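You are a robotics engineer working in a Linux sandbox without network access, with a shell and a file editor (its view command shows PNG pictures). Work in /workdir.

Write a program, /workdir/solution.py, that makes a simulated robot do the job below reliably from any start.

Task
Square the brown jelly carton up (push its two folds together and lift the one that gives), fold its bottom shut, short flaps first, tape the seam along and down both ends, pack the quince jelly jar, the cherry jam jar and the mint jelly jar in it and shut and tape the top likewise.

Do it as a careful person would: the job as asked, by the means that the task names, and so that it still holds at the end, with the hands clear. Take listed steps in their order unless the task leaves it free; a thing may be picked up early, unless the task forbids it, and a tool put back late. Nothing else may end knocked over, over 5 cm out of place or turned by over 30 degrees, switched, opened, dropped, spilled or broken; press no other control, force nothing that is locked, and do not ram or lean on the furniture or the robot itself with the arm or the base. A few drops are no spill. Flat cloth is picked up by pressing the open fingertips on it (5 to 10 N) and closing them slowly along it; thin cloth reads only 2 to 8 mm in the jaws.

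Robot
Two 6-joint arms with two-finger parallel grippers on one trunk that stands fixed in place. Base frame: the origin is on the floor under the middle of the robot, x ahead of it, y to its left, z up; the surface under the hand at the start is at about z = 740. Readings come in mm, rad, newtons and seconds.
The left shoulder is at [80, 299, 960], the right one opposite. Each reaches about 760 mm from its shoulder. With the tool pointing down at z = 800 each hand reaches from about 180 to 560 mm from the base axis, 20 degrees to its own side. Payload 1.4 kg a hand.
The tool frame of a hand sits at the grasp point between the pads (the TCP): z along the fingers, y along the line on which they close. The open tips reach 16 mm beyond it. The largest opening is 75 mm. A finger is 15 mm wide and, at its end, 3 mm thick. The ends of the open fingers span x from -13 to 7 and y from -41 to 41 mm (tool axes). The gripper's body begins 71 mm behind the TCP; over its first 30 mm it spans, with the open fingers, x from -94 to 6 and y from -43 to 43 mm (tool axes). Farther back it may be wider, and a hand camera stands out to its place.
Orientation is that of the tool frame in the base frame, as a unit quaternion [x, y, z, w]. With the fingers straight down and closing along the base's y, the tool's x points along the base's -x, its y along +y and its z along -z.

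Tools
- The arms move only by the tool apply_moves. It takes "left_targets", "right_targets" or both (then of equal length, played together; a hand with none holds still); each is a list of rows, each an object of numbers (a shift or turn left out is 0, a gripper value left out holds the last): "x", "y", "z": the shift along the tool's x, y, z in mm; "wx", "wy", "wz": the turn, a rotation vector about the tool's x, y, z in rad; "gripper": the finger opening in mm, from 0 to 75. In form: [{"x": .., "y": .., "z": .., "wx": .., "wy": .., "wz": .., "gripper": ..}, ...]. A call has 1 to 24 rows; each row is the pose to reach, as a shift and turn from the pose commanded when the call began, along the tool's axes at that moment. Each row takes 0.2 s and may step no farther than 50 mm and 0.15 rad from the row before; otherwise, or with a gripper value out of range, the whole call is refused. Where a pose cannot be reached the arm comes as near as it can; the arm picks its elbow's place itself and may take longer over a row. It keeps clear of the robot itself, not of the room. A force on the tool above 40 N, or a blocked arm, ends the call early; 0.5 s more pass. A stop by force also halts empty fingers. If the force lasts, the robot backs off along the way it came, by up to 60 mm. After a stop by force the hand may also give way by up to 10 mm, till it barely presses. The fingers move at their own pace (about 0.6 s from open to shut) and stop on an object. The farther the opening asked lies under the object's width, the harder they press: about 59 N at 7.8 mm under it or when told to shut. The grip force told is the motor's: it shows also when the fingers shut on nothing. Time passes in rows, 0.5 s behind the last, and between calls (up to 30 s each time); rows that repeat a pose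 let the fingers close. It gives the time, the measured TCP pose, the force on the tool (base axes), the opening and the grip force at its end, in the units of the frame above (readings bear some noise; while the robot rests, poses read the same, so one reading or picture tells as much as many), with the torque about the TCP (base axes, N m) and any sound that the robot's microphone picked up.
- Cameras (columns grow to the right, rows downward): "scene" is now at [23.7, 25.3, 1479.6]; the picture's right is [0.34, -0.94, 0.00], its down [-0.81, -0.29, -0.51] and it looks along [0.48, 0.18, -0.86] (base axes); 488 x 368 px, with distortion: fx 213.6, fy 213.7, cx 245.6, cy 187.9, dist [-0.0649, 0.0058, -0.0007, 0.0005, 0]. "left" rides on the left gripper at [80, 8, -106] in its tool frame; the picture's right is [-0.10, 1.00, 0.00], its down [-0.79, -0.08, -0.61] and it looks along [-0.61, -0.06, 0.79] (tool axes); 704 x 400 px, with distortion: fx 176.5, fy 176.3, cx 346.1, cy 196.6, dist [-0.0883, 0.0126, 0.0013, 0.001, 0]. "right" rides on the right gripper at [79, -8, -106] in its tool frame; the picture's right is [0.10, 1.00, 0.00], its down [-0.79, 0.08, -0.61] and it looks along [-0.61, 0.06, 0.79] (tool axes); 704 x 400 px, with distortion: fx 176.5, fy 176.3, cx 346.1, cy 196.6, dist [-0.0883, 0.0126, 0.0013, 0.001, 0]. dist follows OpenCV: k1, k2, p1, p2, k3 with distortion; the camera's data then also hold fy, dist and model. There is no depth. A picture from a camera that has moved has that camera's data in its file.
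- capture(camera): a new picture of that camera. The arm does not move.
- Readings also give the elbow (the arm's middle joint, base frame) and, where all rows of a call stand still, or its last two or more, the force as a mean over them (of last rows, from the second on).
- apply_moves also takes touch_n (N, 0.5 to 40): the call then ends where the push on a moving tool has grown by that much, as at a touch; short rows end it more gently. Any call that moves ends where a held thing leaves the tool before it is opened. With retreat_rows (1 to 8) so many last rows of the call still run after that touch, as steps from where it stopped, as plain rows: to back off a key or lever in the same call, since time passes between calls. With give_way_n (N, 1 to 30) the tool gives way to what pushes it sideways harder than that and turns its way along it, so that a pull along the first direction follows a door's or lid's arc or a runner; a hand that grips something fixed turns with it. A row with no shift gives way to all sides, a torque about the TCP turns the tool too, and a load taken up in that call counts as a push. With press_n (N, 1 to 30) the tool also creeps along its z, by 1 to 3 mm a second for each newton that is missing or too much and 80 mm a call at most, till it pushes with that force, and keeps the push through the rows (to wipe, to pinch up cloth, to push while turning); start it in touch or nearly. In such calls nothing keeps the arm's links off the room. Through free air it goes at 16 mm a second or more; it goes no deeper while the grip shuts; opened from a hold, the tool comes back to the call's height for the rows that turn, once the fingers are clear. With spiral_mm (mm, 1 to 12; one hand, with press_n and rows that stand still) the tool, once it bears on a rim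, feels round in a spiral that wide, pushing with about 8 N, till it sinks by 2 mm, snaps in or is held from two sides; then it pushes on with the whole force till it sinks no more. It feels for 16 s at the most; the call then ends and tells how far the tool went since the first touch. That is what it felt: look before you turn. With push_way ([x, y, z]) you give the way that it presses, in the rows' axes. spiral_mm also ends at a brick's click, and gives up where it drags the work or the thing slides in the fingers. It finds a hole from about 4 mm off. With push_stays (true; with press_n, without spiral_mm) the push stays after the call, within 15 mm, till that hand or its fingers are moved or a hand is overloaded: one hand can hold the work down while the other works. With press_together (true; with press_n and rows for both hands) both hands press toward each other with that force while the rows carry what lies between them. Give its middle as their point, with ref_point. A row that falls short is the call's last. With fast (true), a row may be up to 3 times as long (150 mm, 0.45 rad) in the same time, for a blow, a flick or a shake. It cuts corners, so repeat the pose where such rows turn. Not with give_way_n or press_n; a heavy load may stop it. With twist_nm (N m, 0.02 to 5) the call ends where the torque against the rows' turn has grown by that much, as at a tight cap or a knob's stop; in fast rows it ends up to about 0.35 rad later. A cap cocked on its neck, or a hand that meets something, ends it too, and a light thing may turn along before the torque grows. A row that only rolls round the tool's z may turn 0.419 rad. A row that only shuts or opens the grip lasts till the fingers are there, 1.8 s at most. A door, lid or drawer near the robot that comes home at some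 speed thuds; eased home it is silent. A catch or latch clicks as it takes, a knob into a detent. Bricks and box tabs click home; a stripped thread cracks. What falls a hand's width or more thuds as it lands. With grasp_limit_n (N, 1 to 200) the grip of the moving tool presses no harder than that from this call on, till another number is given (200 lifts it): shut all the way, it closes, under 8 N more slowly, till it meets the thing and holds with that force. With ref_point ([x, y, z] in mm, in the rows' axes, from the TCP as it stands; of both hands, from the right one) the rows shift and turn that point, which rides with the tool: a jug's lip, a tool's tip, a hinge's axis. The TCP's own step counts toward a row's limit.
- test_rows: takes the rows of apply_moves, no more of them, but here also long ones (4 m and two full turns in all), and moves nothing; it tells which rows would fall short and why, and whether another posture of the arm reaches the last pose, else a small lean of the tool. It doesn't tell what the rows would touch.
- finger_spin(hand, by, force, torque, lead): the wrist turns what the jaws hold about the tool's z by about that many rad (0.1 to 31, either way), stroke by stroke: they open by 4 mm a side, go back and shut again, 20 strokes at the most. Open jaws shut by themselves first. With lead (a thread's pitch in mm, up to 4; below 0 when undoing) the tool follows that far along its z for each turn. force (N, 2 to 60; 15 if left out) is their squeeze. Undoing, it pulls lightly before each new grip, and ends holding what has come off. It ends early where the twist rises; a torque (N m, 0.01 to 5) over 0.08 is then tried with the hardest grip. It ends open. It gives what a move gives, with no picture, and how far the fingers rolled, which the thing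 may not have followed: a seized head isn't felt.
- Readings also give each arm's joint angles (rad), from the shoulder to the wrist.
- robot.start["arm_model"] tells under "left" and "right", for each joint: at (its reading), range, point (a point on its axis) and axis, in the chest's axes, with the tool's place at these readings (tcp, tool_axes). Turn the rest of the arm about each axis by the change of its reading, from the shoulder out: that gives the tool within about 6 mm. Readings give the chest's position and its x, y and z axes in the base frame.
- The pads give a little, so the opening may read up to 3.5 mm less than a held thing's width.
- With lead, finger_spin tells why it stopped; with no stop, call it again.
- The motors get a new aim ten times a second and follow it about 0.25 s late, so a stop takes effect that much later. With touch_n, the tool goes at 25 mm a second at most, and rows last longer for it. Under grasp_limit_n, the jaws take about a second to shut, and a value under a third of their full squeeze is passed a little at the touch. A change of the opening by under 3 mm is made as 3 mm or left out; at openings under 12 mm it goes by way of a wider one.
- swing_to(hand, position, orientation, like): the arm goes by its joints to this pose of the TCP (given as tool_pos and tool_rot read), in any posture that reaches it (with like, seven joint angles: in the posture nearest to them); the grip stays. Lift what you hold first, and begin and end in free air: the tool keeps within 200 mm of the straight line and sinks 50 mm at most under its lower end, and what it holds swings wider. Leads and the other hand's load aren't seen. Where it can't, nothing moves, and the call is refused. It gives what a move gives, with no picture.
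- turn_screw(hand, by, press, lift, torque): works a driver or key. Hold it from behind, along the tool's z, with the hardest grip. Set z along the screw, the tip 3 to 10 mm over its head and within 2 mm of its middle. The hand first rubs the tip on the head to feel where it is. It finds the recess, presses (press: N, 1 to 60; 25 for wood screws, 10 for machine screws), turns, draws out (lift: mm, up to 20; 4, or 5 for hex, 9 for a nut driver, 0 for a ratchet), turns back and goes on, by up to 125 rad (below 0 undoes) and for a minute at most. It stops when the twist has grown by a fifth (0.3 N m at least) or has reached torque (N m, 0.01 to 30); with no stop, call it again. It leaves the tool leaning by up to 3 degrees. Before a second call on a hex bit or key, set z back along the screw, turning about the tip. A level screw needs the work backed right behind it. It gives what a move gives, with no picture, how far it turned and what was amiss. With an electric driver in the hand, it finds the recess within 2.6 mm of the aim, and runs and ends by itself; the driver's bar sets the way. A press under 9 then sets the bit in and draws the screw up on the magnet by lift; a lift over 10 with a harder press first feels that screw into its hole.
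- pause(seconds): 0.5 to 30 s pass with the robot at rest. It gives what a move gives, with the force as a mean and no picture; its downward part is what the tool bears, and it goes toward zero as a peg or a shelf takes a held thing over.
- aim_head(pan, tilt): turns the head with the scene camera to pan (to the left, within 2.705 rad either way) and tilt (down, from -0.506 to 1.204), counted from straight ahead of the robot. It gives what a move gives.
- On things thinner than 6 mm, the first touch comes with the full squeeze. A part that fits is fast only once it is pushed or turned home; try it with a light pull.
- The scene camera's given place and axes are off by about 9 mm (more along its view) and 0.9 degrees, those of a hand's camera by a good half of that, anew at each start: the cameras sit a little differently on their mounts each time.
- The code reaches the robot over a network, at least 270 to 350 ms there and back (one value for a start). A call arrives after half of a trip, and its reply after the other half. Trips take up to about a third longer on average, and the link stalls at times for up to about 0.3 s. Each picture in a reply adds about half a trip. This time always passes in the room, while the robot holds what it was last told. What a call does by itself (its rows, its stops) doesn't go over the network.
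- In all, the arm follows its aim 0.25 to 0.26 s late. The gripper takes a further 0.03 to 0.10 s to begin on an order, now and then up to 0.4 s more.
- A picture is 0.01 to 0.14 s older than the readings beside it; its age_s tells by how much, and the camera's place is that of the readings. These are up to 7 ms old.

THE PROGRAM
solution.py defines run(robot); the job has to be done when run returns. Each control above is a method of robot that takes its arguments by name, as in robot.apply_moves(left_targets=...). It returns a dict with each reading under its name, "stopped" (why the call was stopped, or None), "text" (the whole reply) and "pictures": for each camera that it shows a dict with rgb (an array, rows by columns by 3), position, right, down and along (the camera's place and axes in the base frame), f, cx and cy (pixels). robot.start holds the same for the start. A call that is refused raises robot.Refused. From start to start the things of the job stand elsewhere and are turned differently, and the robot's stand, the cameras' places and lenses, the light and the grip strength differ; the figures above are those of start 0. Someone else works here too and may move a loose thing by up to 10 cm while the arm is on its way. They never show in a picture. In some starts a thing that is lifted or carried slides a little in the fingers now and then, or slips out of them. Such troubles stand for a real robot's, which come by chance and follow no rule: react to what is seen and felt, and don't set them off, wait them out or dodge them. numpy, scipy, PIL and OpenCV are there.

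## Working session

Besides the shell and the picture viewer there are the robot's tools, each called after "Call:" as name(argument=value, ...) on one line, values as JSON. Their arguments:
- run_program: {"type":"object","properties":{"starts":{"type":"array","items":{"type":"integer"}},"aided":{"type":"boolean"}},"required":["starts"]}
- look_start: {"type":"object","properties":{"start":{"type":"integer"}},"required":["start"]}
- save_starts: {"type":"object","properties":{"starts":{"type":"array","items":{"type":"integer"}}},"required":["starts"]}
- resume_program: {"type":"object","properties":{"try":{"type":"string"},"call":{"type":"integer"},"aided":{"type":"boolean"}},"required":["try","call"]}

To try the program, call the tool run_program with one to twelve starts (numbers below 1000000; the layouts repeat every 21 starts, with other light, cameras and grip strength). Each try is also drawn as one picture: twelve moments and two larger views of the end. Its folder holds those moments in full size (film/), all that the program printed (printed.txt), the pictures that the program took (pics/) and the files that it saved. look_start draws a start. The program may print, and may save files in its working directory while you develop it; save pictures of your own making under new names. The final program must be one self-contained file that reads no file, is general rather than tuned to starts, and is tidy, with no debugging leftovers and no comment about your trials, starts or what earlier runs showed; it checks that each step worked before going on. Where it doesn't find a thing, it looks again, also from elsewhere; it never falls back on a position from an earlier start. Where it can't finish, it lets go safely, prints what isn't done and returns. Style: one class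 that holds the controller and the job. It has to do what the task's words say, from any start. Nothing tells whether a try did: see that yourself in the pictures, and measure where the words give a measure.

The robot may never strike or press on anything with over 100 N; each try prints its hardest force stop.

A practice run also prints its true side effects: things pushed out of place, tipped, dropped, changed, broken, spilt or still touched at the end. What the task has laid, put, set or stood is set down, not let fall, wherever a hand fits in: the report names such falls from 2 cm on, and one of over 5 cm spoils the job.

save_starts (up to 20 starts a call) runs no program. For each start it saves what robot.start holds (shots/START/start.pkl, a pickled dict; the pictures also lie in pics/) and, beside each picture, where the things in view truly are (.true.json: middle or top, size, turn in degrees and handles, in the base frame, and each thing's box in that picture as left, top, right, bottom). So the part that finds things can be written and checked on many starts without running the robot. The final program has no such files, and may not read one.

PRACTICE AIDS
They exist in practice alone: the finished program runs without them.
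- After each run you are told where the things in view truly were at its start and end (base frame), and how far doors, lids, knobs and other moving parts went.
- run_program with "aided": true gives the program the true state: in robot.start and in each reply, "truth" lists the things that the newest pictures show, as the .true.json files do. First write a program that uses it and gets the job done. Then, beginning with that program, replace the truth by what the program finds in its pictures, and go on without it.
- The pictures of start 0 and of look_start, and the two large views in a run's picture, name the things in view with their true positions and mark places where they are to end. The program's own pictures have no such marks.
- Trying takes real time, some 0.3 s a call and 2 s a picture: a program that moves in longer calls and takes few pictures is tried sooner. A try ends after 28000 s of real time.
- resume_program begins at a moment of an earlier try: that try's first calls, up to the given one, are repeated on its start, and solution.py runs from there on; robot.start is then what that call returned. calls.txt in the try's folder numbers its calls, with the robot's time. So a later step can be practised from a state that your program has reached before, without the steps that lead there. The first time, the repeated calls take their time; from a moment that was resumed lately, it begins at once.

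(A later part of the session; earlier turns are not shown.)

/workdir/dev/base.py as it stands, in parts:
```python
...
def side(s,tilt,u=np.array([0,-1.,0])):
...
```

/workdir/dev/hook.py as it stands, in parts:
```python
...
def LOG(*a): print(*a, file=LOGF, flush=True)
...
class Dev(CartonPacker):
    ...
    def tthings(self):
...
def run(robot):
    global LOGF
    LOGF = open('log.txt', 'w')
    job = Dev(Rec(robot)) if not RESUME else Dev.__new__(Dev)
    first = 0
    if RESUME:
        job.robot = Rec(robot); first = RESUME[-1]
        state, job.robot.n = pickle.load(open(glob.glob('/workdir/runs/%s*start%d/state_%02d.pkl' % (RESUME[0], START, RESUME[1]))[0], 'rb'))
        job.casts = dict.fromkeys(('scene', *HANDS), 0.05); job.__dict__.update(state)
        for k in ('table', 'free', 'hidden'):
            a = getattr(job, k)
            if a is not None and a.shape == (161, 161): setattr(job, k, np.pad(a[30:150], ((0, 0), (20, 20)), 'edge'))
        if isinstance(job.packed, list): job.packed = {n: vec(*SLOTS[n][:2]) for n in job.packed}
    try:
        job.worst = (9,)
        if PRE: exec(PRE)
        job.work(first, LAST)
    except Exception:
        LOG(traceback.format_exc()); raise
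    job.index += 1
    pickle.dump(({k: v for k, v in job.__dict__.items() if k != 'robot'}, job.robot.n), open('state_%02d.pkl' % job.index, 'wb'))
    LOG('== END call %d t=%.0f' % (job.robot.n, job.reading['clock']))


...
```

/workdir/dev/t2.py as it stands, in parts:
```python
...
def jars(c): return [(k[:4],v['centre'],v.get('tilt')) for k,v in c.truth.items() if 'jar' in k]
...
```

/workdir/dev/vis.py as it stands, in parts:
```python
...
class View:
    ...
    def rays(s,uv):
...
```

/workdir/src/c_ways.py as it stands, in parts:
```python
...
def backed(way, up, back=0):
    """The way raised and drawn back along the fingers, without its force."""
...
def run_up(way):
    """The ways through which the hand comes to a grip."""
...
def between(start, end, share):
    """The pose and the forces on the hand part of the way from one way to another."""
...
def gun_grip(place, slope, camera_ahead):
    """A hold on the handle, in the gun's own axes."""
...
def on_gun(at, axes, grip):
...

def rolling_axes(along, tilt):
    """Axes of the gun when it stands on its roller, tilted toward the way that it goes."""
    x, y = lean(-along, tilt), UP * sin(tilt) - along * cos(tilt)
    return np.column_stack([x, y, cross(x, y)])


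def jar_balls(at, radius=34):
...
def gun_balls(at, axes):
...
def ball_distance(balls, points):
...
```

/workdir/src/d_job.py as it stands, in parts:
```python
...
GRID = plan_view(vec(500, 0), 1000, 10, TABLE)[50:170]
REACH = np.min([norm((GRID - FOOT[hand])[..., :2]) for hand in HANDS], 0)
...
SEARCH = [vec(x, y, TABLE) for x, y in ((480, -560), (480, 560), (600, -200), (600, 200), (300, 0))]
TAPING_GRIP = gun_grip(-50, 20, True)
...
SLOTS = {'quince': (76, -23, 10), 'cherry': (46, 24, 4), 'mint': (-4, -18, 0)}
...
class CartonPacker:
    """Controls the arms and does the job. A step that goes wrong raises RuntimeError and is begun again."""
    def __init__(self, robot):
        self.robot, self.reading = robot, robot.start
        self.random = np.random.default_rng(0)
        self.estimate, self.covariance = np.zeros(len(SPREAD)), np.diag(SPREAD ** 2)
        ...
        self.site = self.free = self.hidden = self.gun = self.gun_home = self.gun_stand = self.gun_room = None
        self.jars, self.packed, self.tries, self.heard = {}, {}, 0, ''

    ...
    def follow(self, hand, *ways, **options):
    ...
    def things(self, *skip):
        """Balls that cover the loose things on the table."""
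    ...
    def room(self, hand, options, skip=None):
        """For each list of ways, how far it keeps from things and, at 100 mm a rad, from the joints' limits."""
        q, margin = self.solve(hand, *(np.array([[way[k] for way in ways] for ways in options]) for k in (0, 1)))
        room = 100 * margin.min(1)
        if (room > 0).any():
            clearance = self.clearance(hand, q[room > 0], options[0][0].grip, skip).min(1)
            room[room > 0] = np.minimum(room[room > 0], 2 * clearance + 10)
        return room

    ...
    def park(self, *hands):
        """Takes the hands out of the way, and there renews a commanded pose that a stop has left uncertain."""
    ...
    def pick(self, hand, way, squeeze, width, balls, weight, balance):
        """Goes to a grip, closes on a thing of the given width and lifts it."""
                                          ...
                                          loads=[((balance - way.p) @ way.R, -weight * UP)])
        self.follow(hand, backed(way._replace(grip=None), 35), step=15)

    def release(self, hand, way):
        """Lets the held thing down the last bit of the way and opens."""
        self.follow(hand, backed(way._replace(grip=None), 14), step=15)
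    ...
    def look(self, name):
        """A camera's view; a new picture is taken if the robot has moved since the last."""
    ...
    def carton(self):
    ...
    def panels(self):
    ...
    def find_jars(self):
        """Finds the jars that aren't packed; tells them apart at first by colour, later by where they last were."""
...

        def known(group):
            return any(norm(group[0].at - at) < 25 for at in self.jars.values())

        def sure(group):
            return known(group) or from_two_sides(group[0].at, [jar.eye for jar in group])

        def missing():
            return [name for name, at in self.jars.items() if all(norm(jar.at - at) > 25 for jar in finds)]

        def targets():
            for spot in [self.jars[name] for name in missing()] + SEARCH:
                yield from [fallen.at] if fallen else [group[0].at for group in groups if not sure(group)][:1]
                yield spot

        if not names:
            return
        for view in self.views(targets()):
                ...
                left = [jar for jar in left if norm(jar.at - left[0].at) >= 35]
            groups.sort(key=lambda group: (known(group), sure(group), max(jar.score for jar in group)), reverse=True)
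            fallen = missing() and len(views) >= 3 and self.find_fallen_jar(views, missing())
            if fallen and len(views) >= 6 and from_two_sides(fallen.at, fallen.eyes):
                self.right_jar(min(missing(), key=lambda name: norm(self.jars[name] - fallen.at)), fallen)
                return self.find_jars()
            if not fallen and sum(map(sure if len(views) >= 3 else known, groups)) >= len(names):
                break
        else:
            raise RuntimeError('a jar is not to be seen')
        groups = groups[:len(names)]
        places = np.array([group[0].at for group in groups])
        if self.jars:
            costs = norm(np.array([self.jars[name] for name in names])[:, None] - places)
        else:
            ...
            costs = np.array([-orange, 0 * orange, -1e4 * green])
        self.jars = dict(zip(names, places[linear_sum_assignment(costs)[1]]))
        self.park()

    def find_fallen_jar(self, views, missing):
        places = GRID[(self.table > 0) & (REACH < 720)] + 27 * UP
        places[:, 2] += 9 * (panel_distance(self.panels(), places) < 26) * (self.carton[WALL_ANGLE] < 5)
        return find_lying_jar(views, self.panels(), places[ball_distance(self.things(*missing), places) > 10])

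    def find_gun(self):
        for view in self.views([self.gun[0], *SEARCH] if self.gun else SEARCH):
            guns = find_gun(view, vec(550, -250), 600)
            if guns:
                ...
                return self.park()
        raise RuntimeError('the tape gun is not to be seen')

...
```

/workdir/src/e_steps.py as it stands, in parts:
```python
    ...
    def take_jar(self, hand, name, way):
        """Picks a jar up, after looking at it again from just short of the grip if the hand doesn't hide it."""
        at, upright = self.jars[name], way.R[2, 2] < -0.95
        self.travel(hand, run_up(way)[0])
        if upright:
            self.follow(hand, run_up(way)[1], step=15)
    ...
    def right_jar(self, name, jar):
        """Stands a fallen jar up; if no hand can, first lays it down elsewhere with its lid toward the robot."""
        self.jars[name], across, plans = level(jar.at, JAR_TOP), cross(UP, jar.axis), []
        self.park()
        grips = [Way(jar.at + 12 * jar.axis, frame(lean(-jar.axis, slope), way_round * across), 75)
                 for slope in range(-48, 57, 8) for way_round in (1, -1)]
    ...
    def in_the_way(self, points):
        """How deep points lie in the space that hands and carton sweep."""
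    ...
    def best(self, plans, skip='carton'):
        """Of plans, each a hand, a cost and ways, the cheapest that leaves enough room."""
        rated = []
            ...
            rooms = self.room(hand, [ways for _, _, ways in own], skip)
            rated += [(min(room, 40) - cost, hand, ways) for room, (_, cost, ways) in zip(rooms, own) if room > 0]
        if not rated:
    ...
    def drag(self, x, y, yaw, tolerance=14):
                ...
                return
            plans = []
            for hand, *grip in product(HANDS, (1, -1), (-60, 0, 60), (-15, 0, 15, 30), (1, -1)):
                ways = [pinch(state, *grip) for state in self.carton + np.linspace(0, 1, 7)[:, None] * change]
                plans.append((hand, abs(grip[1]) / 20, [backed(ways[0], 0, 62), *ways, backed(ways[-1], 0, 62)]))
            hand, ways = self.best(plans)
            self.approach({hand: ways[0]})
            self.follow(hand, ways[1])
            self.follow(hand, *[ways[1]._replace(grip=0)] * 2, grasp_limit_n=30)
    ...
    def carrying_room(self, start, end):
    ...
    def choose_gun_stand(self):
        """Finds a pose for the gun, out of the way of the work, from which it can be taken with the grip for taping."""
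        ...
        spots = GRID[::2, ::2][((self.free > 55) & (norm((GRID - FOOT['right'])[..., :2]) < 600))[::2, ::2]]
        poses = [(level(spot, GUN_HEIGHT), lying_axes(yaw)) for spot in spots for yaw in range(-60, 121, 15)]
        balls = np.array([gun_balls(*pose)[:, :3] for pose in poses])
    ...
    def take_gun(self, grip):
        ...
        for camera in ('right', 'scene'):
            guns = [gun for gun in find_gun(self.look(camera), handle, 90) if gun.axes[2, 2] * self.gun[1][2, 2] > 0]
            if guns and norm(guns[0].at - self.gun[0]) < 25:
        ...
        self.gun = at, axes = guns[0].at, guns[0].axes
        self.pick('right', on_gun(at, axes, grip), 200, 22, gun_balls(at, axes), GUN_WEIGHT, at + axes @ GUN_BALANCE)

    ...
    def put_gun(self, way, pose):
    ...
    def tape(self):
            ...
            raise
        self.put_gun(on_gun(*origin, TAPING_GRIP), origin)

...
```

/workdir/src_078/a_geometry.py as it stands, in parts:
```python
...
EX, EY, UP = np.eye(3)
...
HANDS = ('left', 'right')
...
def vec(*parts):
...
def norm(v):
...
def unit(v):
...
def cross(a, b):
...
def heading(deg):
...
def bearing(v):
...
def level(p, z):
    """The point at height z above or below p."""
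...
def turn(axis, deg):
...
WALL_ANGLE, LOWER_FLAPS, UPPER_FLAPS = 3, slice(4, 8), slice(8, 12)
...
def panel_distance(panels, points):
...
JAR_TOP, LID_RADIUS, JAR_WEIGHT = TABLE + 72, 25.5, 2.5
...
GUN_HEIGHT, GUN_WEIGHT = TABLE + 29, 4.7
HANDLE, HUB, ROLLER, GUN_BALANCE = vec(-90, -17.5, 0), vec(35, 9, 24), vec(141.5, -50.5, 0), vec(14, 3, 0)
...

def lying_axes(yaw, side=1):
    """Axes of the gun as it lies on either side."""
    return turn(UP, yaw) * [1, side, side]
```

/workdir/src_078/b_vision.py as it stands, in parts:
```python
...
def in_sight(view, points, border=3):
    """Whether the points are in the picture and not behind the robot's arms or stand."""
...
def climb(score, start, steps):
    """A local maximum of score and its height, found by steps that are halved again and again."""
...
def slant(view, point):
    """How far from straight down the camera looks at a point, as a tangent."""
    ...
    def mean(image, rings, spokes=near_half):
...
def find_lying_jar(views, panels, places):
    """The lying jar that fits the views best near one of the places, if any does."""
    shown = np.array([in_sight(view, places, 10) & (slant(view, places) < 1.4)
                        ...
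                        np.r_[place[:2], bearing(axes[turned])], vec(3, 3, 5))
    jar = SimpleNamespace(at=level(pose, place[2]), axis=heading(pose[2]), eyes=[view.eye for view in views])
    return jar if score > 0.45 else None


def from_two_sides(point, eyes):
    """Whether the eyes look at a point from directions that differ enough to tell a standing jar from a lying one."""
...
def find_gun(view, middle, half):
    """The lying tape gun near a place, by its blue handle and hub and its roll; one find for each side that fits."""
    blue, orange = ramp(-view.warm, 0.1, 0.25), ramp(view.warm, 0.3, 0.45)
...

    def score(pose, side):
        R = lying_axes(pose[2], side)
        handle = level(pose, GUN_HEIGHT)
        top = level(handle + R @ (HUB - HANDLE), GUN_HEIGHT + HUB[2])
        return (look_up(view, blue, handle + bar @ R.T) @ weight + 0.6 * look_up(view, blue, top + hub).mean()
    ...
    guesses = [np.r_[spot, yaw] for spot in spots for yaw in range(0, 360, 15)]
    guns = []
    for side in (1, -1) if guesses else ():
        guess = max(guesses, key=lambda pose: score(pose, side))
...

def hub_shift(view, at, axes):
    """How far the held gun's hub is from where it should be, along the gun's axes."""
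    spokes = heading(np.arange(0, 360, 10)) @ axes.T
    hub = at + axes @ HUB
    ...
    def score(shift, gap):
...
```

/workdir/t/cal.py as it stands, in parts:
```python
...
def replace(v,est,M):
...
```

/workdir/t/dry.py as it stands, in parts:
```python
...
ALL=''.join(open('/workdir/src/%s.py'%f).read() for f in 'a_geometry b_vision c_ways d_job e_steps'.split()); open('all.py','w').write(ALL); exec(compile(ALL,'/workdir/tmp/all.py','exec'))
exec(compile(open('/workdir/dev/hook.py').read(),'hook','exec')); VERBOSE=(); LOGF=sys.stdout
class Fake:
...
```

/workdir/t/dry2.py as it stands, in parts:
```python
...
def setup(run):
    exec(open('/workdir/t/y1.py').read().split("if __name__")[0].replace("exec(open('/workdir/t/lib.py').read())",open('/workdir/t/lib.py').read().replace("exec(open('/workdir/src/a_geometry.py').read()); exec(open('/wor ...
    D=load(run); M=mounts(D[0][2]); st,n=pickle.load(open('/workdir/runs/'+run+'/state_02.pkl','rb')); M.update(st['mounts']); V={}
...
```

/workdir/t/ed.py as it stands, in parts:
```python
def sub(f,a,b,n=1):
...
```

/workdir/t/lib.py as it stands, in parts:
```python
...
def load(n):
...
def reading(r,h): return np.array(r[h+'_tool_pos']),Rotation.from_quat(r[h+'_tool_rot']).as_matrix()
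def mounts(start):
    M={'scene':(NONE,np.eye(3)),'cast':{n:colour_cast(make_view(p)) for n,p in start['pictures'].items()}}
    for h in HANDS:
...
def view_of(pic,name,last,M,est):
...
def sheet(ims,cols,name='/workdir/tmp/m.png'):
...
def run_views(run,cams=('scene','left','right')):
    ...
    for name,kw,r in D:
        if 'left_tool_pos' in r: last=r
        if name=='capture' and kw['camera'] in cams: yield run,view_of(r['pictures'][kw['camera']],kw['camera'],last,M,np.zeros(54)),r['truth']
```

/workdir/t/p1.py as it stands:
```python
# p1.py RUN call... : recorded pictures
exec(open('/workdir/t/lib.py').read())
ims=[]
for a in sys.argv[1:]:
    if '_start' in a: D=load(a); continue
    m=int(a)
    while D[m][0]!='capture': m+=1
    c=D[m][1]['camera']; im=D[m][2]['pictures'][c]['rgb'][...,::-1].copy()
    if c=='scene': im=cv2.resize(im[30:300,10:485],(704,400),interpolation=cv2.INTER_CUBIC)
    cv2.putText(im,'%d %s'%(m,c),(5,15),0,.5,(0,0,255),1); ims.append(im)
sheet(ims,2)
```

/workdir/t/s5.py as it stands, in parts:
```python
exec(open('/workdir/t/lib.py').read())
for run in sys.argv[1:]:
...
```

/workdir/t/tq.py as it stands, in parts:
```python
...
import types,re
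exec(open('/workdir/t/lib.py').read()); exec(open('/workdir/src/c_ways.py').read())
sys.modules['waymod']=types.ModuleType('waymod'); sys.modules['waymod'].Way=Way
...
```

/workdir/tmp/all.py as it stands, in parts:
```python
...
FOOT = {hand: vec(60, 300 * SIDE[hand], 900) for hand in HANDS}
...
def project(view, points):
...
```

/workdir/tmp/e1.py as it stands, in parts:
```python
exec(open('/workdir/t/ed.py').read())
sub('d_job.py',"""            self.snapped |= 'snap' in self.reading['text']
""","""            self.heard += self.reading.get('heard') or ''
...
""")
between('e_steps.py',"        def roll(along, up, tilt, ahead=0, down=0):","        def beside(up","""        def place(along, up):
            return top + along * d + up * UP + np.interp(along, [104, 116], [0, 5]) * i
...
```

```bash
cd /workdir; cat > tmp/e2.py <<'E'
exec(open('/workdir/t/ed.py').read())
# gun: one side only
sub('a_geometry.py','''

def lying_axes(yaw, side=1):
    """Axes of the gun as it lies on either side."""
    return turn(UP, yaw) * [1, side, side]
''','')
sub('b_vision.py',"by its blue handle and hub and its roll; one find for each side that fits.","by its blue handle and hub and its roll: its middle and axes, or None.")
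sub('b_vision.py',"""    def score(pose, side):
        R = lying_axes(pose[2], side)
        handle = level(pose, GUN_HEIGHT)
""","""    def score(pose):
        handle, R = level(pose, GUN_HEIGHT), turn(UP, pose[2])
""")
between('b_vision.py',"    guns = []\n    for side in (1, -1)","\n\ndef hub_shift","""    if not guesses:
        return None
    pose, fit = climb(score, max(guesses, key=score), vec(6, 6, 3))
    axes = turn(UP, pose[2])
    at = level(pose, GUN_HEIGHT) - axes @ HANDLE
    return (at, axes) if fit > 0.58 and slant(view, at) < 1.45 else None
""")
between('d_job.py',"            guns = find_gun(view, vec(550","        raise RuntimeError('the tape gun is not to be seen')","""            gun = find_gun(view, vec(550, -250), 600)
            if gun and in_sight(view, gun_balls(*gun)[:, :3]).mean() > 0.8:
                self.gun = gun
                return self.park()
""")
between('e_steps.py',"            guns = [gun for gun in find_gun(self.look(camera)","        self.pick('right', on_gun(at, axes, grip)","""            gun = find_gun(self.look(camera), handle, 90)
            if gun and norm(gun[0] - self.gun[0]) < 25:
                break
        else:
            raise RuntimeError('the tape gun is not where it was')
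        self.gun = at, axes = gun
""")
sub('e_steps.py',"lying_axes(yaw))","turn(UP, yaw))")
between('c_ways.py',"    plans = []\n    for place, slope, camera_ahead","\n\ndef rolling_axes","""    plans = []
    for place, slope, camera_ahead in product((-50, -75, -100, -125), (-30, -15, 0, 15, 30, 38, 45), (False, True)):
        if camera_ahead or slope >= (15 if place > -60 else 0):     # else the gripper's body meets the roll
            ways = [on_gun(*pose, gun_grip(place, slope, camera_ahead)) for pose in (start, end)]
            plans.append(('right', abs(slope) / 5 - place / 10, [*ways, *run_up(ways[0]), *run_up(ways[1])]))
    return plans
""")
# jars
between('b_vision.py',"def from_two_sides","def find_gun",'''def lid_rise(finds):
    """How far above a standing jar's lid the rays to its finds meet. Too alike, they give a lying jar's height."""
    places, slopes = vec(*[jar.at for jar in finds]), vec(*[(jar.eye - jar.at) / (jar.eye - jar.at)[2] for jar in finds])
    slopes -= slopes.mean(0)
    return (-np.sum(places * slopes) - 45 * 0.07) / (np.sum(slopes ** 2) + 0.07)


''')
sub('b_vision.py',"""    jar = SimpleNamespace(at=level(pose, place[2]), axis=heading(pose[2]), eyes=[view.eye for view in views])
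    return jar if score > 0.45 else None""","""    rays = unit(place - vec(*[view.eye for view in views]))
    jar = SimpleNamespace(at=level(pose, place[2]), axis=heading(pose[2]), sure=norm(rays[:, None] - rays).max() > 0.35)
    return jar if score > 0.45 else None""")
sub('b_vision.py','"""The lying jar that fits the views best near one of the places, if any does."""','"""The lying jar that fits the views best near one of the places, if any; it is sure if seen from two sides."""')
between('d_job.py',"        def known(group):\n","        if not names:\n","""        def known(group):
            return any(norm(group[0].at - at) < 25 for name, at in self.jars.items() if name not in self.handled)

        def sure(group):
            return known(group) or len(views) >= 3 and lid_rise(group) > -20

        def missing():
            return [name for name, at in self.jars.items() if all(norm(place - at) > 25 for place in places)]

        def targets():
            for spot in [self.jars[name] for name in missing()] + SEARCH:
                yield from [fallen.at] if fallen else [group[0].at for group in groups if not sure(group)][:1]
                yield spot

""")
between('d_job.py',"            groups.sort(key=lambda group: (known(group)","        if self.jars:\n            costs","""            groups.sort(key=lambda group: (known(group), sure(group), max(jar.score for jar in group)), reverse=True)
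            places = [group[0].at for group in groups[:len(names)] if sure(group)]
            if len(places) == len(names):
                break
            fallen = self.jars and len(views) >= 3 and self.find_fallen_jar(views, places)
            if fallen and fallen.sure and len(views) >= 6:
                self.right_jar(min(missing(), key=lambda name: norm(self.jars[name] - fallen.at)), fallen)
                return self.find_jars()
        else:
            raise RuntimeError('a jar is not to be seen')
        groups, places = groups[:len(names)], np.array(places)
""")
sub('d_job.py',"""        self.jars = dict(zip(names, places[linear_sum_assignment(costs)[1]]))
""","""        self.jars, self.handled = dict(zip(names, places[linear_sum_assignment(costs)[1]])), set()
""")
between('d_job.py',"    def find_fallen_jar","    def find_gun",'''    def find_fallen_jar(self, views, standing):
        places = GRID[(self.table > 0) & (REACH < 720)] + 27 * UP
        places[:, 2] += 9 * (panel_distance(self.panels(), places) < 26) * (self.carton[WALL_ANGLE] < 5)
        others = np.concatenate([self.things(*SLOTS), *[jar_balls(at, 44) for at in standing]])
        return find_lying_jar(views, self.panels(), places[ball_distance(others, places) > 10])

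''')
sub('d_job.py',"self.jars, self.packed, self.tries, self.heard = {}, {}, 0, ''","self.jars, self.handled, self.packed, self.tries, self.heard = {}, set(), {}, 0, ''")
sub('e_steps.py',"""        at, upright = self.jars[name], way.R[2, 2] < -0.95
""","""        at, upright = self.jars[name], way.R[2, 2] < -0.95
        self.handled.add(name)
""")
sub('e_steps.py',"""        self.jars[name], across, plans = level(jar.at, JAR_TOP), cross(UP, jar.axis), []
""","""        self.jars[name], across, plans = level(jar.at, JAR_TOP), cross(UP, jar.axis), []
        self.handled.add(name)
""")
sub('d_job.py',"""        self.follow(hand, backed(way._replace(grip=None), 35), step=15)
""","""        self.follow(hand, backed(way._replace(grip=None), 35), step=15)
        if self.reading[hand + '_finger_force'] < 10:
            raise RuntimeError('the grip gives way')
""")
E
python tmp/e2.py; python - <<'E'
s=open('/workdir/dev/hook.py').read()
s=s.replace("""    def find_fallen_jar(self, views, missing):
        f = super().find_fallen_jar(views, missing)
        if f: LOG('  #%d fallen' % self.robot.n, len(views), missing, f.at, '%.0f' % bearing(f.axis), len(f.eyes), '|', self.tthings())""","""    def find_fallen_jar(self, views, standing):
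        f = super().find_fallen_jar(views, standing)
        if f: LOG('  #%d fallen' % self.robot.n, len(views), len(standing), f.at, '%.0f' % bearing(f.axis), f.sure, '|', self.tthings())""")
s=s.replace("job.casts = dict.fromkeys(('scene', *HANDS), 0.05);","job.handled = set(); job.casts = dict.fromkeys(('scene', *HANDS), 0.05);")
open('/workdir/dev/hook.py','w').write(s)
E
grep -n "lying_axes\|from_two_sides" src/*.py t/dry*.py t/q3.py; cat t/dry3.py; sed -n '/== 17/,$p' runs/079_start75/log.txt | cut -c1-200; grep -m1 " gun " runs/079_start75/log.txt;  grep "pick right.* 764\. " runs/079_start75/log.txt | cut -c1-200
```

```text
t/dry.py:63:    J.estimate[CARTON]=np.r_[flat,2,np.zeros(8)]; J.jars={n:level(p,JAR_TOP) for n,p in jars.items()}; J.gun=J.gun_home=(level(gun,GUN_HEIGHT),lying_axes(gun[2]))
t/dry3.py:10:        print('fetch',ways[1].p.round(),ways[1].R[:,2].round(2)); s.gun=(vec(730,-113,769),lying_axes(32))
__name__='x'; exec(open('/workdir/t/dry.py').read())
QUIET=True
import io
def work(s,a,b): s.worst=(9,); s.index=-1; CartonPacker.work(s)
Dry.work=work; Dry.steps=CartonPacker.steps
f0=Dry.follow
def follow(s,hand,*ways,**k):
    f0(s,hand,*ways,**k)
    if s.index==3 and len(ways)==6:
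        print('fetch',ways[1].p.round(),ways[1].R[:,2].round(2)); s.gun=(vec(730,-113,769),lying_axes(32))
Dry.follow=follow
for run in sys.argv[1:]:
    S=SimpleNamespace(**pickle.load(open('/workdir/tmp/S_%s.pkl'%run,'rb'))); LOGF=io.StringIO()
    J=dry(6,S.carton[:3],S.jars,(*S.gun[0][:2],bearing(S.gun[1][:,0])),S.site[:2],S.table,S.free)
    print('\n'.join(l[:200] for l in LOGF.getvalue().split('\n') if 'TROUBLE' in l or 'LIMIT' in l or 'pick' in l or 'release' in l)[:3000], 'time',round(J.reading['clock']),J.gun[0],bearing(J.gun[1][:,0]),flush=True)
== 17 put the tape gun back call 590 t=1196 cpu=48
  #591 gun [ 593. -463.  769.] 48 1 | blue[ 588 -476  769]y45
TROUBLE #591 no hand reaches there ['return_gun:1923', 'carry_gun:1912', 'best:1573']
TROUBLE #594 no hand reaches there ['return_gun:1923', 'carry_gun:1912', 'best:1573']
TROUBLE #597 no hand reaches there ['return_gun:1923', 'carry_gun:1912', 'best:1573']
TROUBLE #600 no hand reaches there ['return_gun:1923', 'carry_gun:1912', 'best:1573']
== END call 602 t=1211
== 2 find the jars and the tape gun call 62 t=119 cpu=8
  #181 pick right [ 550.4 -472.4  764. ] z [0.69, 0.15, -0.71] | quin[760 237 776] cher[355 536 776] mint[ 246 -519  776] blue[ 589 -456  769]y10
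  #327 pick right [ 558.9 -507.5  764. ] z [0.24, 0.24, -0.94] | quin[760 237 776] cher[355 536 776] mint[ 246 -519  776] blue[ 573 -471  769]y43
  #542 pick right [ 569.  -511.7  764. ] z [0.24, 0.25, -0.94] | quin[411  65 783] cher[409   6 783] mint[465  12 779] blue[ 580 -475  769]y44
```

```bash
cd /workdir; sed -i 's/lying_axes(gun\[2\])/turn(UP,gun[2])/' t/dry.py; sed -i 's/lying_axes(32)/turn(UP,32)/' t/dry3.py; cat > t/st.py <<'E'
import sys,types,pickle,glob
for f in 'a_geometry b_vision c_ways d_job e_steps'.split(): exec(open('/workdir/src/%s.py'%f).read())
sys.modules['waymod']=types.ModuleType('waymod'); sys.modules['waymod'].Way=Way
np.set_printoptions(precision=1,suppress=True,linewidth=190)
def job(run,k):
    J=CartonPacker.__new__(CartonPacker); J.handled=set(); J.__dict__.update(pickle.load(open(glob.glob('/workdir/runs/%s/state_%02d.pkl'%(run,k))[0],'rb'))[0]); return J
E
python - <<'E'
exec(open('/workdir/t/st.py').read())
J=job('079_start75',18); print(J.gun[0],J.gun_home[0],bearing(J.gun_home[1][:,0]),J.gun_stand[0],bearing(J.gun_stand[1][:,0]))
at,axes=J.gun_home
for name,pose in (('now',J.gun),('stand',J.gun_stand),('home',J.gun_home),('home+19',(at,turn(UP,19)@axes)),('home+19-30',(at-30*heading(-17),turn(UP,19)@axes))):
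    print(name)
    for ahead in (False,True):
        for place in (-50,-75,-100,-125):
            ways=[on_gun(*pose,gun_grip(place,s,ahead)) for s in (-30,-15,0,15,20,30,38,45)]
            print('  ',ahead,place,J.room('right',[[w,*run_up(w)] for w in ways],'gun').round(),J.room('right',[[w,*run_up(w)] for w in ways],'all').round())
E
```

```text
Traceback (most recent call last):
  File "<stdin>", line 1, in <module>
  File "<string>", line 2, in <module>
  File "<string>", line 4
    def grasp(self, hand, at, slope, height, skip=None):
IndentationError: unexpected indent
```

```bash
cd /workdir; sed -i "s|^for f in 'a_geometry.*|exec(''.join(open('/workdir/src/%s.py'%f).read() for f in 'a_geometry b_vision c_ways d_job e_steps'.split()))|" t/st.py; cat > tmp/q.py <<'E'
exec(open('/workdir/t/st.py').read())
J=job('079_start75',18); print(J.gun[0],J.gun_home[0],bearing(J.gun_home[1][:,0]),J.gun_stand[0],bearing(J.gun_stand[1][:,0]))
at,axes=J.gun_home
for name,pose in (('now',J.gun),('home',J.gun_home),('home+19',(at,turn(UP,19)@axes)),('home+19-30',(at-30*heading(-17),turn(UP,19)@axes))):
    print(name)
    for ahead in (False,True):
        for place in (-50,-75,-100,-125):
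            ways=[on_gun(*pose,gun_grip(place,s,ahead)) for s in (-30,-15,0,15,20,30,38,45)]
            print('  ',ahead,place,J.room('right',[[w,*run_up(w)] for w in ways],'gun').round(),J.room('right',[[w,*run_up(w)] for w in ways],'all').round())
E
python tmp/q.py
```

```text
[ 593.5 -463.   769. ] [ 596.5 -444.7  769. ] 12.0 [ 580. -460.  769.] 45.00000000000001
now
   False -50 [-122.  -90.  -61.  -35.  -28.  -15.   -7.   -1.] [-122.  -90.  -61.  -35.  -28.  -15.   -7.   -1.]
   False -75 [-108.  -79.  -52.  -29.  -23.  -12.   -6.   -3.] [-108.  -79.  -52.  -29.  -23.  -12.   -6.   -3.]
   False -100 [-95. -68. -44. -24. -19. -11.  -7.  -5.] [-95. -68. -44. -24. -19. -11.  -7.  -5.]
   False -125 [-82. -57. -36. -20. -16. -11.  -9.  -9.] [-82. -57. -36. -20. -16. -11.  -9.  -9.]
   True -50 [-90. -59. -33. -13.  -8.  -1.   7.   0.] [-90. -59. -33. -13.  -8.  -1.   7.   0.]
   True -75 [-78. -50. -27. -11.  -7.  -2.  -1.  -2.] [-78. -50. -27. -11.  -7.  -2.  -1.  -2.]
   True -100 [-67. -42. -22. -10.  -7.  -4.  -5.  -8.] [-67. -42. -22. -10.  -7.  -4.  -5.  -8.]
   True -125 [-57. -35. -19. -10.  -8.  -8. -10. -14.] [-57. -35. -19. -10.  -8.  -8. -10. -14.]
home
   False -50 [-167. -111.  -49.   22.   27.   29.   31.   32.] [-167. -111.  -49.   22.   27.   29.   31.   32.]
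   False -75 [-145.  -89.  -28.   26.   27.   29.   31.   32.] [-145.  -89.  -28.   26.   27.   29.   31.   32.]
   False -100 [-122.  -67.  -11.   26.   27.   29.   31.   32.] [-122.  -67.  -11.   26.   27.   29.   31.   32.]
   False -125 [-100.  -46.   11.   26.   27.   29.   31.   32.] [-100.  -46.   11.   26.   27.   29.   31.   32.]
   True -50 [-106.  -62.  -55.  -51.  -51.  -51.  -54.  -57.] [-106.  -62.  -55.  -51.  -51.  -51.  -54.  -57.]
   True -75 [-84. -60. -52. -48. -47. -48. -50. -53.] [-84. -60. -52. -48. -47. -48. -50. -53.]
   True -100 [-68. -57. -48. -44. -43. -43. -45. -48.] [-68. -57. -48. -44. -43. -43. -45. -48.]
   True -125 [-66. -55. -45. -40. -39. -39. -40. -43.] [-66. -55. -45. -40. -39. -39. -40. -43.]
home+19
   False -50 [-150. -103.  -54.   -6.   15.   29.   31.   32.] [-150. -103.  -54.   -6.   15.   29.   31.   32.]
   False -75 [-130.  -85.  -38.   13.   27.   29.   31.   32.] [-130.  -85.  -38.   13.   27.   29.   31.   32.]
   False -100 [-112.  -68.  -23.   26.   27.   29.   31.   32.] [-112.  -68.  -23.   26.   27.   29.   31.   32.]
   False -125 [-93. -51. -11.  26.  27.  29.  31.  32.] [-93. -51. -11.  26.  27.  29.  31.  32.]
   True -50 [-100.  -50.  -18.  -12.  -11.  -11.  -11.  -14.] [-100.  -50.  -18.  -12.  -11.  -11.  -11.  -14.]
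   True -75 [-83. -34. -14.  -8.  -7.  -5.  -6.  -7.] [-83. -34. -14.  -8.  -7.  -5.  -6.  -7.]
   True -100 [-65. -27.  -9.  -3.  -2.   0.   0.  -1.] [-65. -27.  -9.  -3.  -2.   0.   0.  -1.]
   True -125 [-49. -27.  -5.   2.   4.   6.   7.   0.] [-49. -27.  -5.   2.   4.   6.   7.   0.]
home+19-30
   False -50 [-120.  -74.  -25.   26.   27.   29.   31.   32.] [-120.  -74.  -25.   26.   27.   29.   31.   32.]
   False -75 [-101.  -56.  -11.   26.   27.   29.   31.   32.] [-101.  -56.  -11.   26.   27.   29.   31.   32.]
   False -100 [-82. -39.   3.  26.  27.  29.  31.  32.] [-82. -39.   3.  26.  27.  29.  31.  32.]
   False -125 [-64. -24.  16.  26.  27.  29.  31.  32.] [-64. -24.  16.  26.  27.  29.  31.  32.]
   True -50 [-71. -28. -17. -11. -10.  -9.  -9. -11.] [-71. -28. -17. -11. -10.  -9.  -9. -11.]
   True -75 [-53. -29. -13.  -6.  -5.  -3.  -3.  -4.] [-53. -29. -13.  -6.  -5.  -3.  -3.  -4.]
   True -100 [-44. -21.  -8.  -1.   1.   3.   4.   0.] [-44. -21.  -8.  -1.   1.   3.   4.   0.]
   True -125 [-43. -16.  -3.   4.   6.   9.  11.   0.] [-43. -16.  -3.   4.   6.   9.  11.   0.]
```

```bash
cd /workdir; cat > tmp/e3.py <<'E'
exec(open('/workdir/t/ed.py').read())
sub('e_steps.py',"""        self.put_gun(on_gun(*origin, TAPING_GRIP), origin)""","""        self.put_gun(on_gun(*self.gun_stand, TAPING_GRIP), self.gun_stand)""")
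sub('e_steps.py','''the cheapest that leaves enough room."""''','''the cheapest that leaves enough room; a new try asks for less."""''')
sub('e_steps.py',"""            rated += [(min(room, 40) - cost, hand, ways) for room, (_, cost, ways) in zip(rooms, own) if room > 0]""",
"""            rated += [(min(room, 40) - cost - 1e3 * (room < 0), hand, ways)
                      for room, (_, cost, ways) in zip(rooms, own) if room > -2 * self.tries]""")
sub('d_job.py',"""        room = 100 * margin.min(1)
        if (room > 0).any():
            clearance = self.clearance(hand, q[room > 0], options[0][0].grip, skip).min(1)
            room[room > 0] = np.minimum(room[room > 0], 2 * clearance + 10)
""","""        room = 100 * margin.min(1)
        if (near := room > -10).any():
            room[near] = np.minimum(room[near], 2 * self.clearance(hand, q[near], options[0][0].grip, skip).min(1) + 10)
""")
E
python tmp/e3.py; cat > tmp/q.py <<'E'
import sys
W=sys.argv[1]
src=open('/workdir/t/st.py').read().replace("exec(''.join(","exec((lambda s: s.replace('np.minimum(rooms, 25) + 1e3',W+' + 1e3'))(''.join(").replace(".split()))",".split())))")
exec(src)
seen=set()
for d in sorted(glob.glob('/workdir/runs/07[39]_start*'))[::-1]:
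    run=d.split('/')[-1]; n=int(run.split('start')[1])%21
    if n in seen or n==2: continue
    seen.add(n); J=job(run,3); J.fetch_gun=lambda:None
    if J.table.shape!=GRID.shape[:2]: continue
    try: J.choose_gun_stand()
    except RuntimeError as e: print(n,run,e); continue
    g=on_gun(*J.gun_stand,TAPING_GRIP)
    print(n,run,'home',J.gun[0][:2].round(),round(bearing(J.gun[1][:,0])),'stand',J.gun_stand[0][:2],round(bearing(J.gun_stand[1][:,0])),'room %.0f'%J.room('right',[[g,*run_up(g)]],'all')[0],'carry %.0f'%J.carrying_room(J.gun,J.gun_stand),'way %.0f'%J.in_the_way(gun_balls(*J.gun_stand)[:,:3]).max(),flush=True)
E
(python tmp/q.py 'np.minimum(rooms, 25)' > tmp/a.txt &  python tmp/q.py '2.5*np.minimum(rooms, 22)' > tmp/b.txt; wait); paste -d'|' <(cat tmp/a.txt) <(sed 's/.*stand/ /' tmp/b.txt) | sort -n
```

```text
0 073_start21 home [ 546. -307.] 11 stand [ 600. -440.] 45 room 21 carry 32 way -2|  [ 580. -460.] 45 room 23 carry 22 way 2
1 079_start64 home [ 600. -549.] 8 stand [ 580. -460.] 45 room 23 carry 32 way 2|  [ 580. -460.] 45 room 23 carry 32 way 2
3 079_start66 home [ 535. -616.] 10 stand [ 500. -600.] 30 room 23 carry 32 way -89|  [ 500. -600.] 30 room 23 carry 32 way -89
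4 079_start67 home [ 588. -300.] 10 stand [ 600. -360.] 60 room 18 carry 23 way -0|  [ 600. -420.] 45 room 23 carry 32 way -2
5 079_start68 home [ 535. -347.] 11 stand [ 600. -440.] 45 room 20 carry 32 way -2|  [ 580. -460.] 45 room 23 carry 32 way 2
6 073_start27 home [ 534. -407.] 10 stand [ 600. -420.] 45 room 15 carry 32 way -2|  [ 520. -520.] 45 room 23 carry 28 way -4
7 079_start28 home [ 543. -417.] 9 stand [ 580. -460.] 45 room 23 carry 32 way 2|  [ 580. -460.] 45 room 23 carry 32 way 2
8 073_start29 home [ 537. -496.] 12 stand [ 580. -460.] 45 room 22 carry 32 way 2|  [ 580. -460.] 45 room 22 carry 32 way 2
9 079_start72 home [ 530. -699.] 10 stand [ 480. -580.] 30 room 23 carry 31 way -69|  [ 480. -580.] 30 room 23 carry 31 way -69
11 079_start74 there is no place for the tape gun|11 079_start74 there is no place for the tape gun
12 079_start75 home [ 596. -445.] 12 stand [ 580. -460.] 45 room 21 carry 30 way 2|  [ 580. -460.] 45 room 21 carry 30 way 2
13 079_start76 home [ 600. -289.] 13 stand [ 600. -320.] 60 room 20 carry 32 way 15|  [ 600. -320.] 60 room 20 carry 32 way 15
14 073_start35 home [ 530. -400.] 12 stand [ 600. -400.] 45 room 17 carry 32 way -2|  [ 480. -520.] 30 room 23 carry 32 way -9
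15 073_start36 home [ 582. -505.] 11 stand [ 580. -460.] 45 room 23 carry 32 way 2|  [ 580. -460.] 45 room 23 carry 32 way 2
16 079_start79 home [ 632. -306.] 10 stand [ 620. -420.] 45 room 15 carry 19 way -2|  [ 620. -420.] 45 room 15 carry 19 way -2
17 073_start38 home [ 532. -394.] 11 stand [ 600. -400.] 45 room 14 carry 32 way -2|  [ 520. -520.] 45 room 23 carry 23 way -4
18 073_start39 home [ 537. -505.] 11 stand [ 520. -520.] 45 room 23 carry 26 way -4|  [ 520. -520.] 45 room 23 carry 26 way -4
19 073_start40 home [ 595. -439.] 12 stand [ 580. -460.] 45 room 21 carry 32 way 2|  [ 580. -460.] 45 room 21 carry 32 way 2
20 079_start41 home [ 552. -396.] 11 stand [ 580. -460.] 45 room 20 carry 30 way 2|  [ 580. -460.] 45 room 20 carry 30 way 2
```

```bash
cd /workdir; cat > tmp/q.py <<'E'
exec(open('/workdir/t/st.py').read())
J=job('079_start74',4); print(J.gun[0],bearing(J.gun[1][:,0]),J.gun_stand[0],bearing(J.gun_stand[1][:,0]))
for name,pose in (('now',J.gun),('stand',J.gun_stand),('s2',(vec(400,-540,769),turn(UP,0))),('s3',(vec(450,-540,769),turn(UP,20)))):
    print(name)
    for ahead in (False,True):
        for place in (-50,-75,-100,-125):
            ways=[on_gun(*pose,gun_grip(place,s,ahead)) for s in (-45,-30,-15,0,15,20,30,38,45)]
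            print('  ',ahead,place,J.room('right',[[w,*run_up(w)] for w in ways],'all').round(),J.room('right',[[w] for w in ways],'all').round())
E
python tmp/q.py; python t/p1.py 079_start74 60 215; grep -n "def solve" -A32 src/a_geometry.py; grep -n "^LOWER\|^UPPER\|LOWER, UPPER" src/a_geometry.py
```

```text
[ 305.3 -518.1  769. ] -34.125 [ 360. -540.  769.] 29.999999999999996
now
   False -50 [-51.  -3.  23.  -2. -38. -38. -38. -38. -54.] [ -3.  23.  23.  -2. -38. -38. -38. -38. -54.]
   False -75 [-29.   6.   6. -38. -38. -38. -38. -68. -96.] [  0.  23.   6. -38. -38. -38. -38. -43. -64.]
   False -100 [ -17.   13.  -35.  -38.  -38.  -38.  -74. -107. -110.] [  0.  20. -35. -38. -38. -38. -39. -70. -80.]
   False -125 [  -7.  -21.  -38.  -38.  -52.  -71.  -96. -107. -110.] [  -4.  -21.  -38.  -38.  -38.  -47.  -80.  -98. -110.]
   True -50 [-101.  -97.  -92.  -86.  -81.  -80.  -78.  -78.  -78.] [-100.  -95.  -91.  -86.  -81.  -80.  -78.  -78.  -78.]
   True -75 [-101.  -96.  -90.  -83.  -77.  -76.  -73.  -71.  -71.] [-99. -94. -89. -83. -77. -76. -73. -71. -71.]
   True -100 [-100.  -95.  -88.  -80.  -72.  -69.  -65.  -62.  -61.] [-98. -92. -86. -79. -72. -69. -65. -62. -61.]
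   True -125 [-99. -93. -86. -75. -65. -61. -54. -48. -51.] [-97. -91. -83. -75. -65. -61. -54. -48. -51.]
stand
   False -50 [-12.  17.  23.  24.  26.  27.   7. -19. -35.] [ 0. 23. 23. 24. 26. 27. 29. 31. 32.]
   False -75 [ -0.  23.  23.  24.  25.   6. -27. -38. -38.] [ 0. 23. 23. 24. 26. 27. 18.  7.  2.]
   False -100 [  0.  23.  23.  24. -18. -38. -38. -38. -38.] [  0.  23.  23.  24.   5.  -7. -26. -36. -38.]
   False -125 [  0.  23.  23.   4. -38. -38. -38. -38. -49.] [  0.  23.  23.   4. -38. -38. -38. -38. -49.]
   True -50 [-24.  -2.  17.  24.  23.  23.  -7. -65. -90.] [-13.   7.  21.  24.  23.  23.  11. -17. -37.]
   True -75 [-18.   5.  23.  24.  21.   3. -38. -73. -90.] [ -6.  13.  26.  24.  23.   8. -33. -60. -80.]
   True -100 [ -12.   11.   26.   24.  -22.  -40.  -79. -109. -110.] [  1.  20.  26.  24. -10. -35. -76. -90. -90.]
   True -125 [  -5.   18.   26.   -5.  -65.  -84. -110. -110. -110.] [  9.  27.  26.  -5. -48. -75. -90. -90. -91.]
s2
   False -50 [-68. -42.   6.  24.  26.  27.  14. -15. -33.] [-42.  -1.  23.  24.  26.  27.  29.  31.  32.]
   False -75 [-57. -42.  16.  24.  26.  14. -25. -38. -38.] [-41.  14.  23.  24.  26.  27.  27.  15.   9.]
   False -100 [-57. -14.  23.  24. -14. -36. -38. -38. -38.] [-15.  23.  23.  24.  13.  -1. -23. -35. -38.]
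   False -125 [-56.  -1.  23.  12. -38. -38. -38. -38. -45.] [  0.  23.  23.  12. -37. -38. -38. -38. -45.]
   True -50 [-71. -57. -43. -31. -23. -21. -19. -19. -20.] [-66. -53. -40. -30. -23. -21. -19. -19. -20.]
   True -75 [-68. -54. -39. -25. -17. -15. -12. -11. -11.] [-64. -49. -36. -25. -17. -15. -12. -11. -11.]
   True -100 [ -66.  -50.  -35.  -20.  -10.  -28.  -78. -108. -110.] [-61. -45. -31. -19. -10. -26. -73. -90. -90.]
   True -125 [ -63.  -46.  -30.  -13.  -57.  -78. -110. -110. -110.] [-57. -41. -26. -13. -43. -73. -90. -90. -90.]
s3
   False -50 [-85. -45. -22.  24.  26.  27.  29.  31.  32.] [-51. -17.  23.  24.  26.  27.  29.  31.  32.]
   False -75 [-66. -34.   1.  24.  26.  27.  29.  31.  32.] [-32.  -4.  23.  24.  26.  27.  29.  31.  32.]
   False -100 [-48. -33.  12.  24.  26.  27.  29.  30.  12.] [-30.  15.  23.  24.  26.  27.  29.  31.  32.]
   False -125 [-46. -15.  20.  24.  26.  27.  10. -17. -35.] [-17.  23.  23.  24.  26.  27.  29.  31.  32.]
   True -50 [-58. -41. -15.  -1.   7.   9.  12.  14.   0.] [-42. -25. -12.  -1.   7.   9.  12.  14.   0.]
   True -75 [-57. -26. -10.   4.  13.  15.  19.  22.  -8.] [-38. -20.  -7.   4.  13.  15.  19.  22.   0.]
   True -100 [-56. -22.  -5.  10.  19.  22.  23. -22. -55.] [-34. -16.  -1.  10.  19.  22.  23.  22.   0.]
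   True -125 [-39. -17.   0.  16.  23.  23.  -4. -64. -90.] [-29. -10.   4.  16.  23.  23.  19. -11. -33.]
142:def solve(hand, p, R):
143-    """Joint angles for a TCP pose, and their least margin to a limit (negative when out of reach)."""
144-    s, x, z = SIDE[hand], R[..., 0], R[..., 2]
145-    wrist = p - 166.2 * z - 44.2 * x - FOOT[hand] - 60.1 * UP
146-    out = heading(bearing(wrist))
147-    across = cross(UP, out)
148-    pitch = np.arctan2(dot(z, out), z[..., 2]) % (2 * np.pi)
149-    a, b = dot(wrist, out) - 20 - WRIST * np.sin(pitch), wrist[..., 2] - WRIST * np.cos(pitch)
150-    bend = np.arccos(np.clip((a * a + b * b - UPPER_ARM ** 2 - FOREARM ** 2) / (2 * UPPER_ARM * FOREARM), -1, 1))
151-    lift = np.arctan2(a, b) - np.arctan2(FOREARM * np.sin(bend), UPPER_ARM + FOREARM * np.cos(bend))
152-    x0 = np.cos(pitch)[..., None] * out - np.sin(pitch)[..., None] * UP
153-    q = np.stack([-s * np.radians(bearing(wrist)), lift, bend + CRANK, pitch - lift - bend - CRANK,
154-                  np.pi / 2 + s * np.arcsin(np.clip(dot(z, across), -1, 1)),
155-                  -s * np.arctan2(dot(x, cross(z, x0)), dot(x, x0))], -1)
156-    stretch = (UPPER_ARM + FOREARM - np.hypot(a, b)) / 100
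157-    return q, np.minimum(np.minimum(q - LOWER, UPPER - q).min(-1), stretch)
158-
159-
160-def torques(hand, q, loads, own_weight=False):
161-    """Joint torques of forces on the hand, given as (point in tool axes, force)."""
162-    p, R, points, axes = chain(hand, q)
163-    pulls = [(6, p + carried(R, point), force) for point, force in loads]
164-    if own_weight:
165-        middles = [(points[..., k, :] + points[..., k + 1, :]) / 2 for k in range(1, 5)]
166-        middles.append(points[..., 5, :] + 70 * R[..., 2])
167-        pulls += [(k + 2, at, -9.81 * mass * UP) for k, (at, mass) in enumerate(zip(middles, LINK_MASS))]
168-    return sum((np.arange(6) < n) * dot(axes, cross(at[..., None, :] - points, force[..., None, :]))
169-               for n, at, force in pulls) / 1000
170-
171-
172-def sag(hand, q, loads):
173-    torque = torques(hand, q, loads, own_weight=True)
174-    return GIVE * torque + PLAY * np.tanh(torque / 0.05)
105:LOWER = vec(-2.583, -1.536, 0.035, -1.536, 0.035, -2.059)
106:UPPER = vec(3.019, 2.059, 3.054, 1.536, 3.107, 2.059)
107:UPPER_ARM, FOREARM, CRANK, WRIST = 264.0, np.hypot(245, 60), np.arctan2(60, 245), 74.0
157:    return q, np.minimum(np.minimum(q - LOWER, UPPER - q).min(-1), stretch)
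190:    return read, np.minimum(np.minimum(read - LOWER, UPPER - read).min(-1), margin + 0.05 * (margin > 0))
```

View /workdir/tmp/m.png

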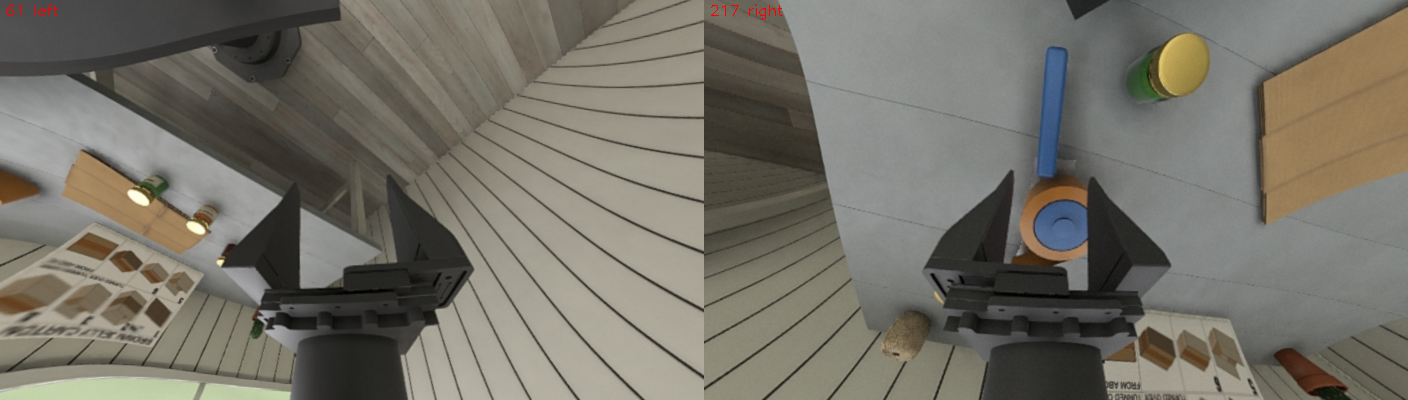

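```bash
cd /workdir; python - <<'E'
exec(open('/workdir/t/lib.py').read())
D=load('079_start74'); M=mounts(D[0][2]); ims=[]
import types; sys.modules['waymod']=types.ModuleType('waymod'); sys.modules['waymod'].Way=Way
S=pickle.load(open('/workdir/runs/079_start74/state_04.pkl','rb'))[0]
for m,(n,k,r) in enumerate(D):
    if 'left_tool_pos' in r: last=r
    if n=='capture' and (k['camera']=='right' and m in (66,67,68,178,217,163) or k['camera']=='scene' and 62<m<66 or k['camera']=='right' and 62<m<68):
        cam=k['camera']; v=view_of(r['pictures'][cam],cam,last,M,S['estimate']); im=v.rgb[...,::-1].copy()
        for z,c in ((900,(0,0,255)),(860,(0,255,0))):
            P=np.array([(170,y,z) for y in range(-500,501,10)]+[(x,y,z) for x in range(0,171,10) for y in (-400,400)],float)
            P=P[(P-v.eye)@v.axes[:,2]>20]
            for p in project(v,P):
                if abs(p).max()<2000: cv2.circle(im,tuple(p.round().astype(int)),1,c,-1)
        cv2.putText(im,'%d %s'%(m,v.eye.round()),(5,15),0,.5,(0,0,255),1); ims.append(im)
sheet(ims[:6],2); print(FOOT)
E
```

```text
{'left': array([ 60., 300., 900.]), 'right': array([  60., -300.,  900.])}
```

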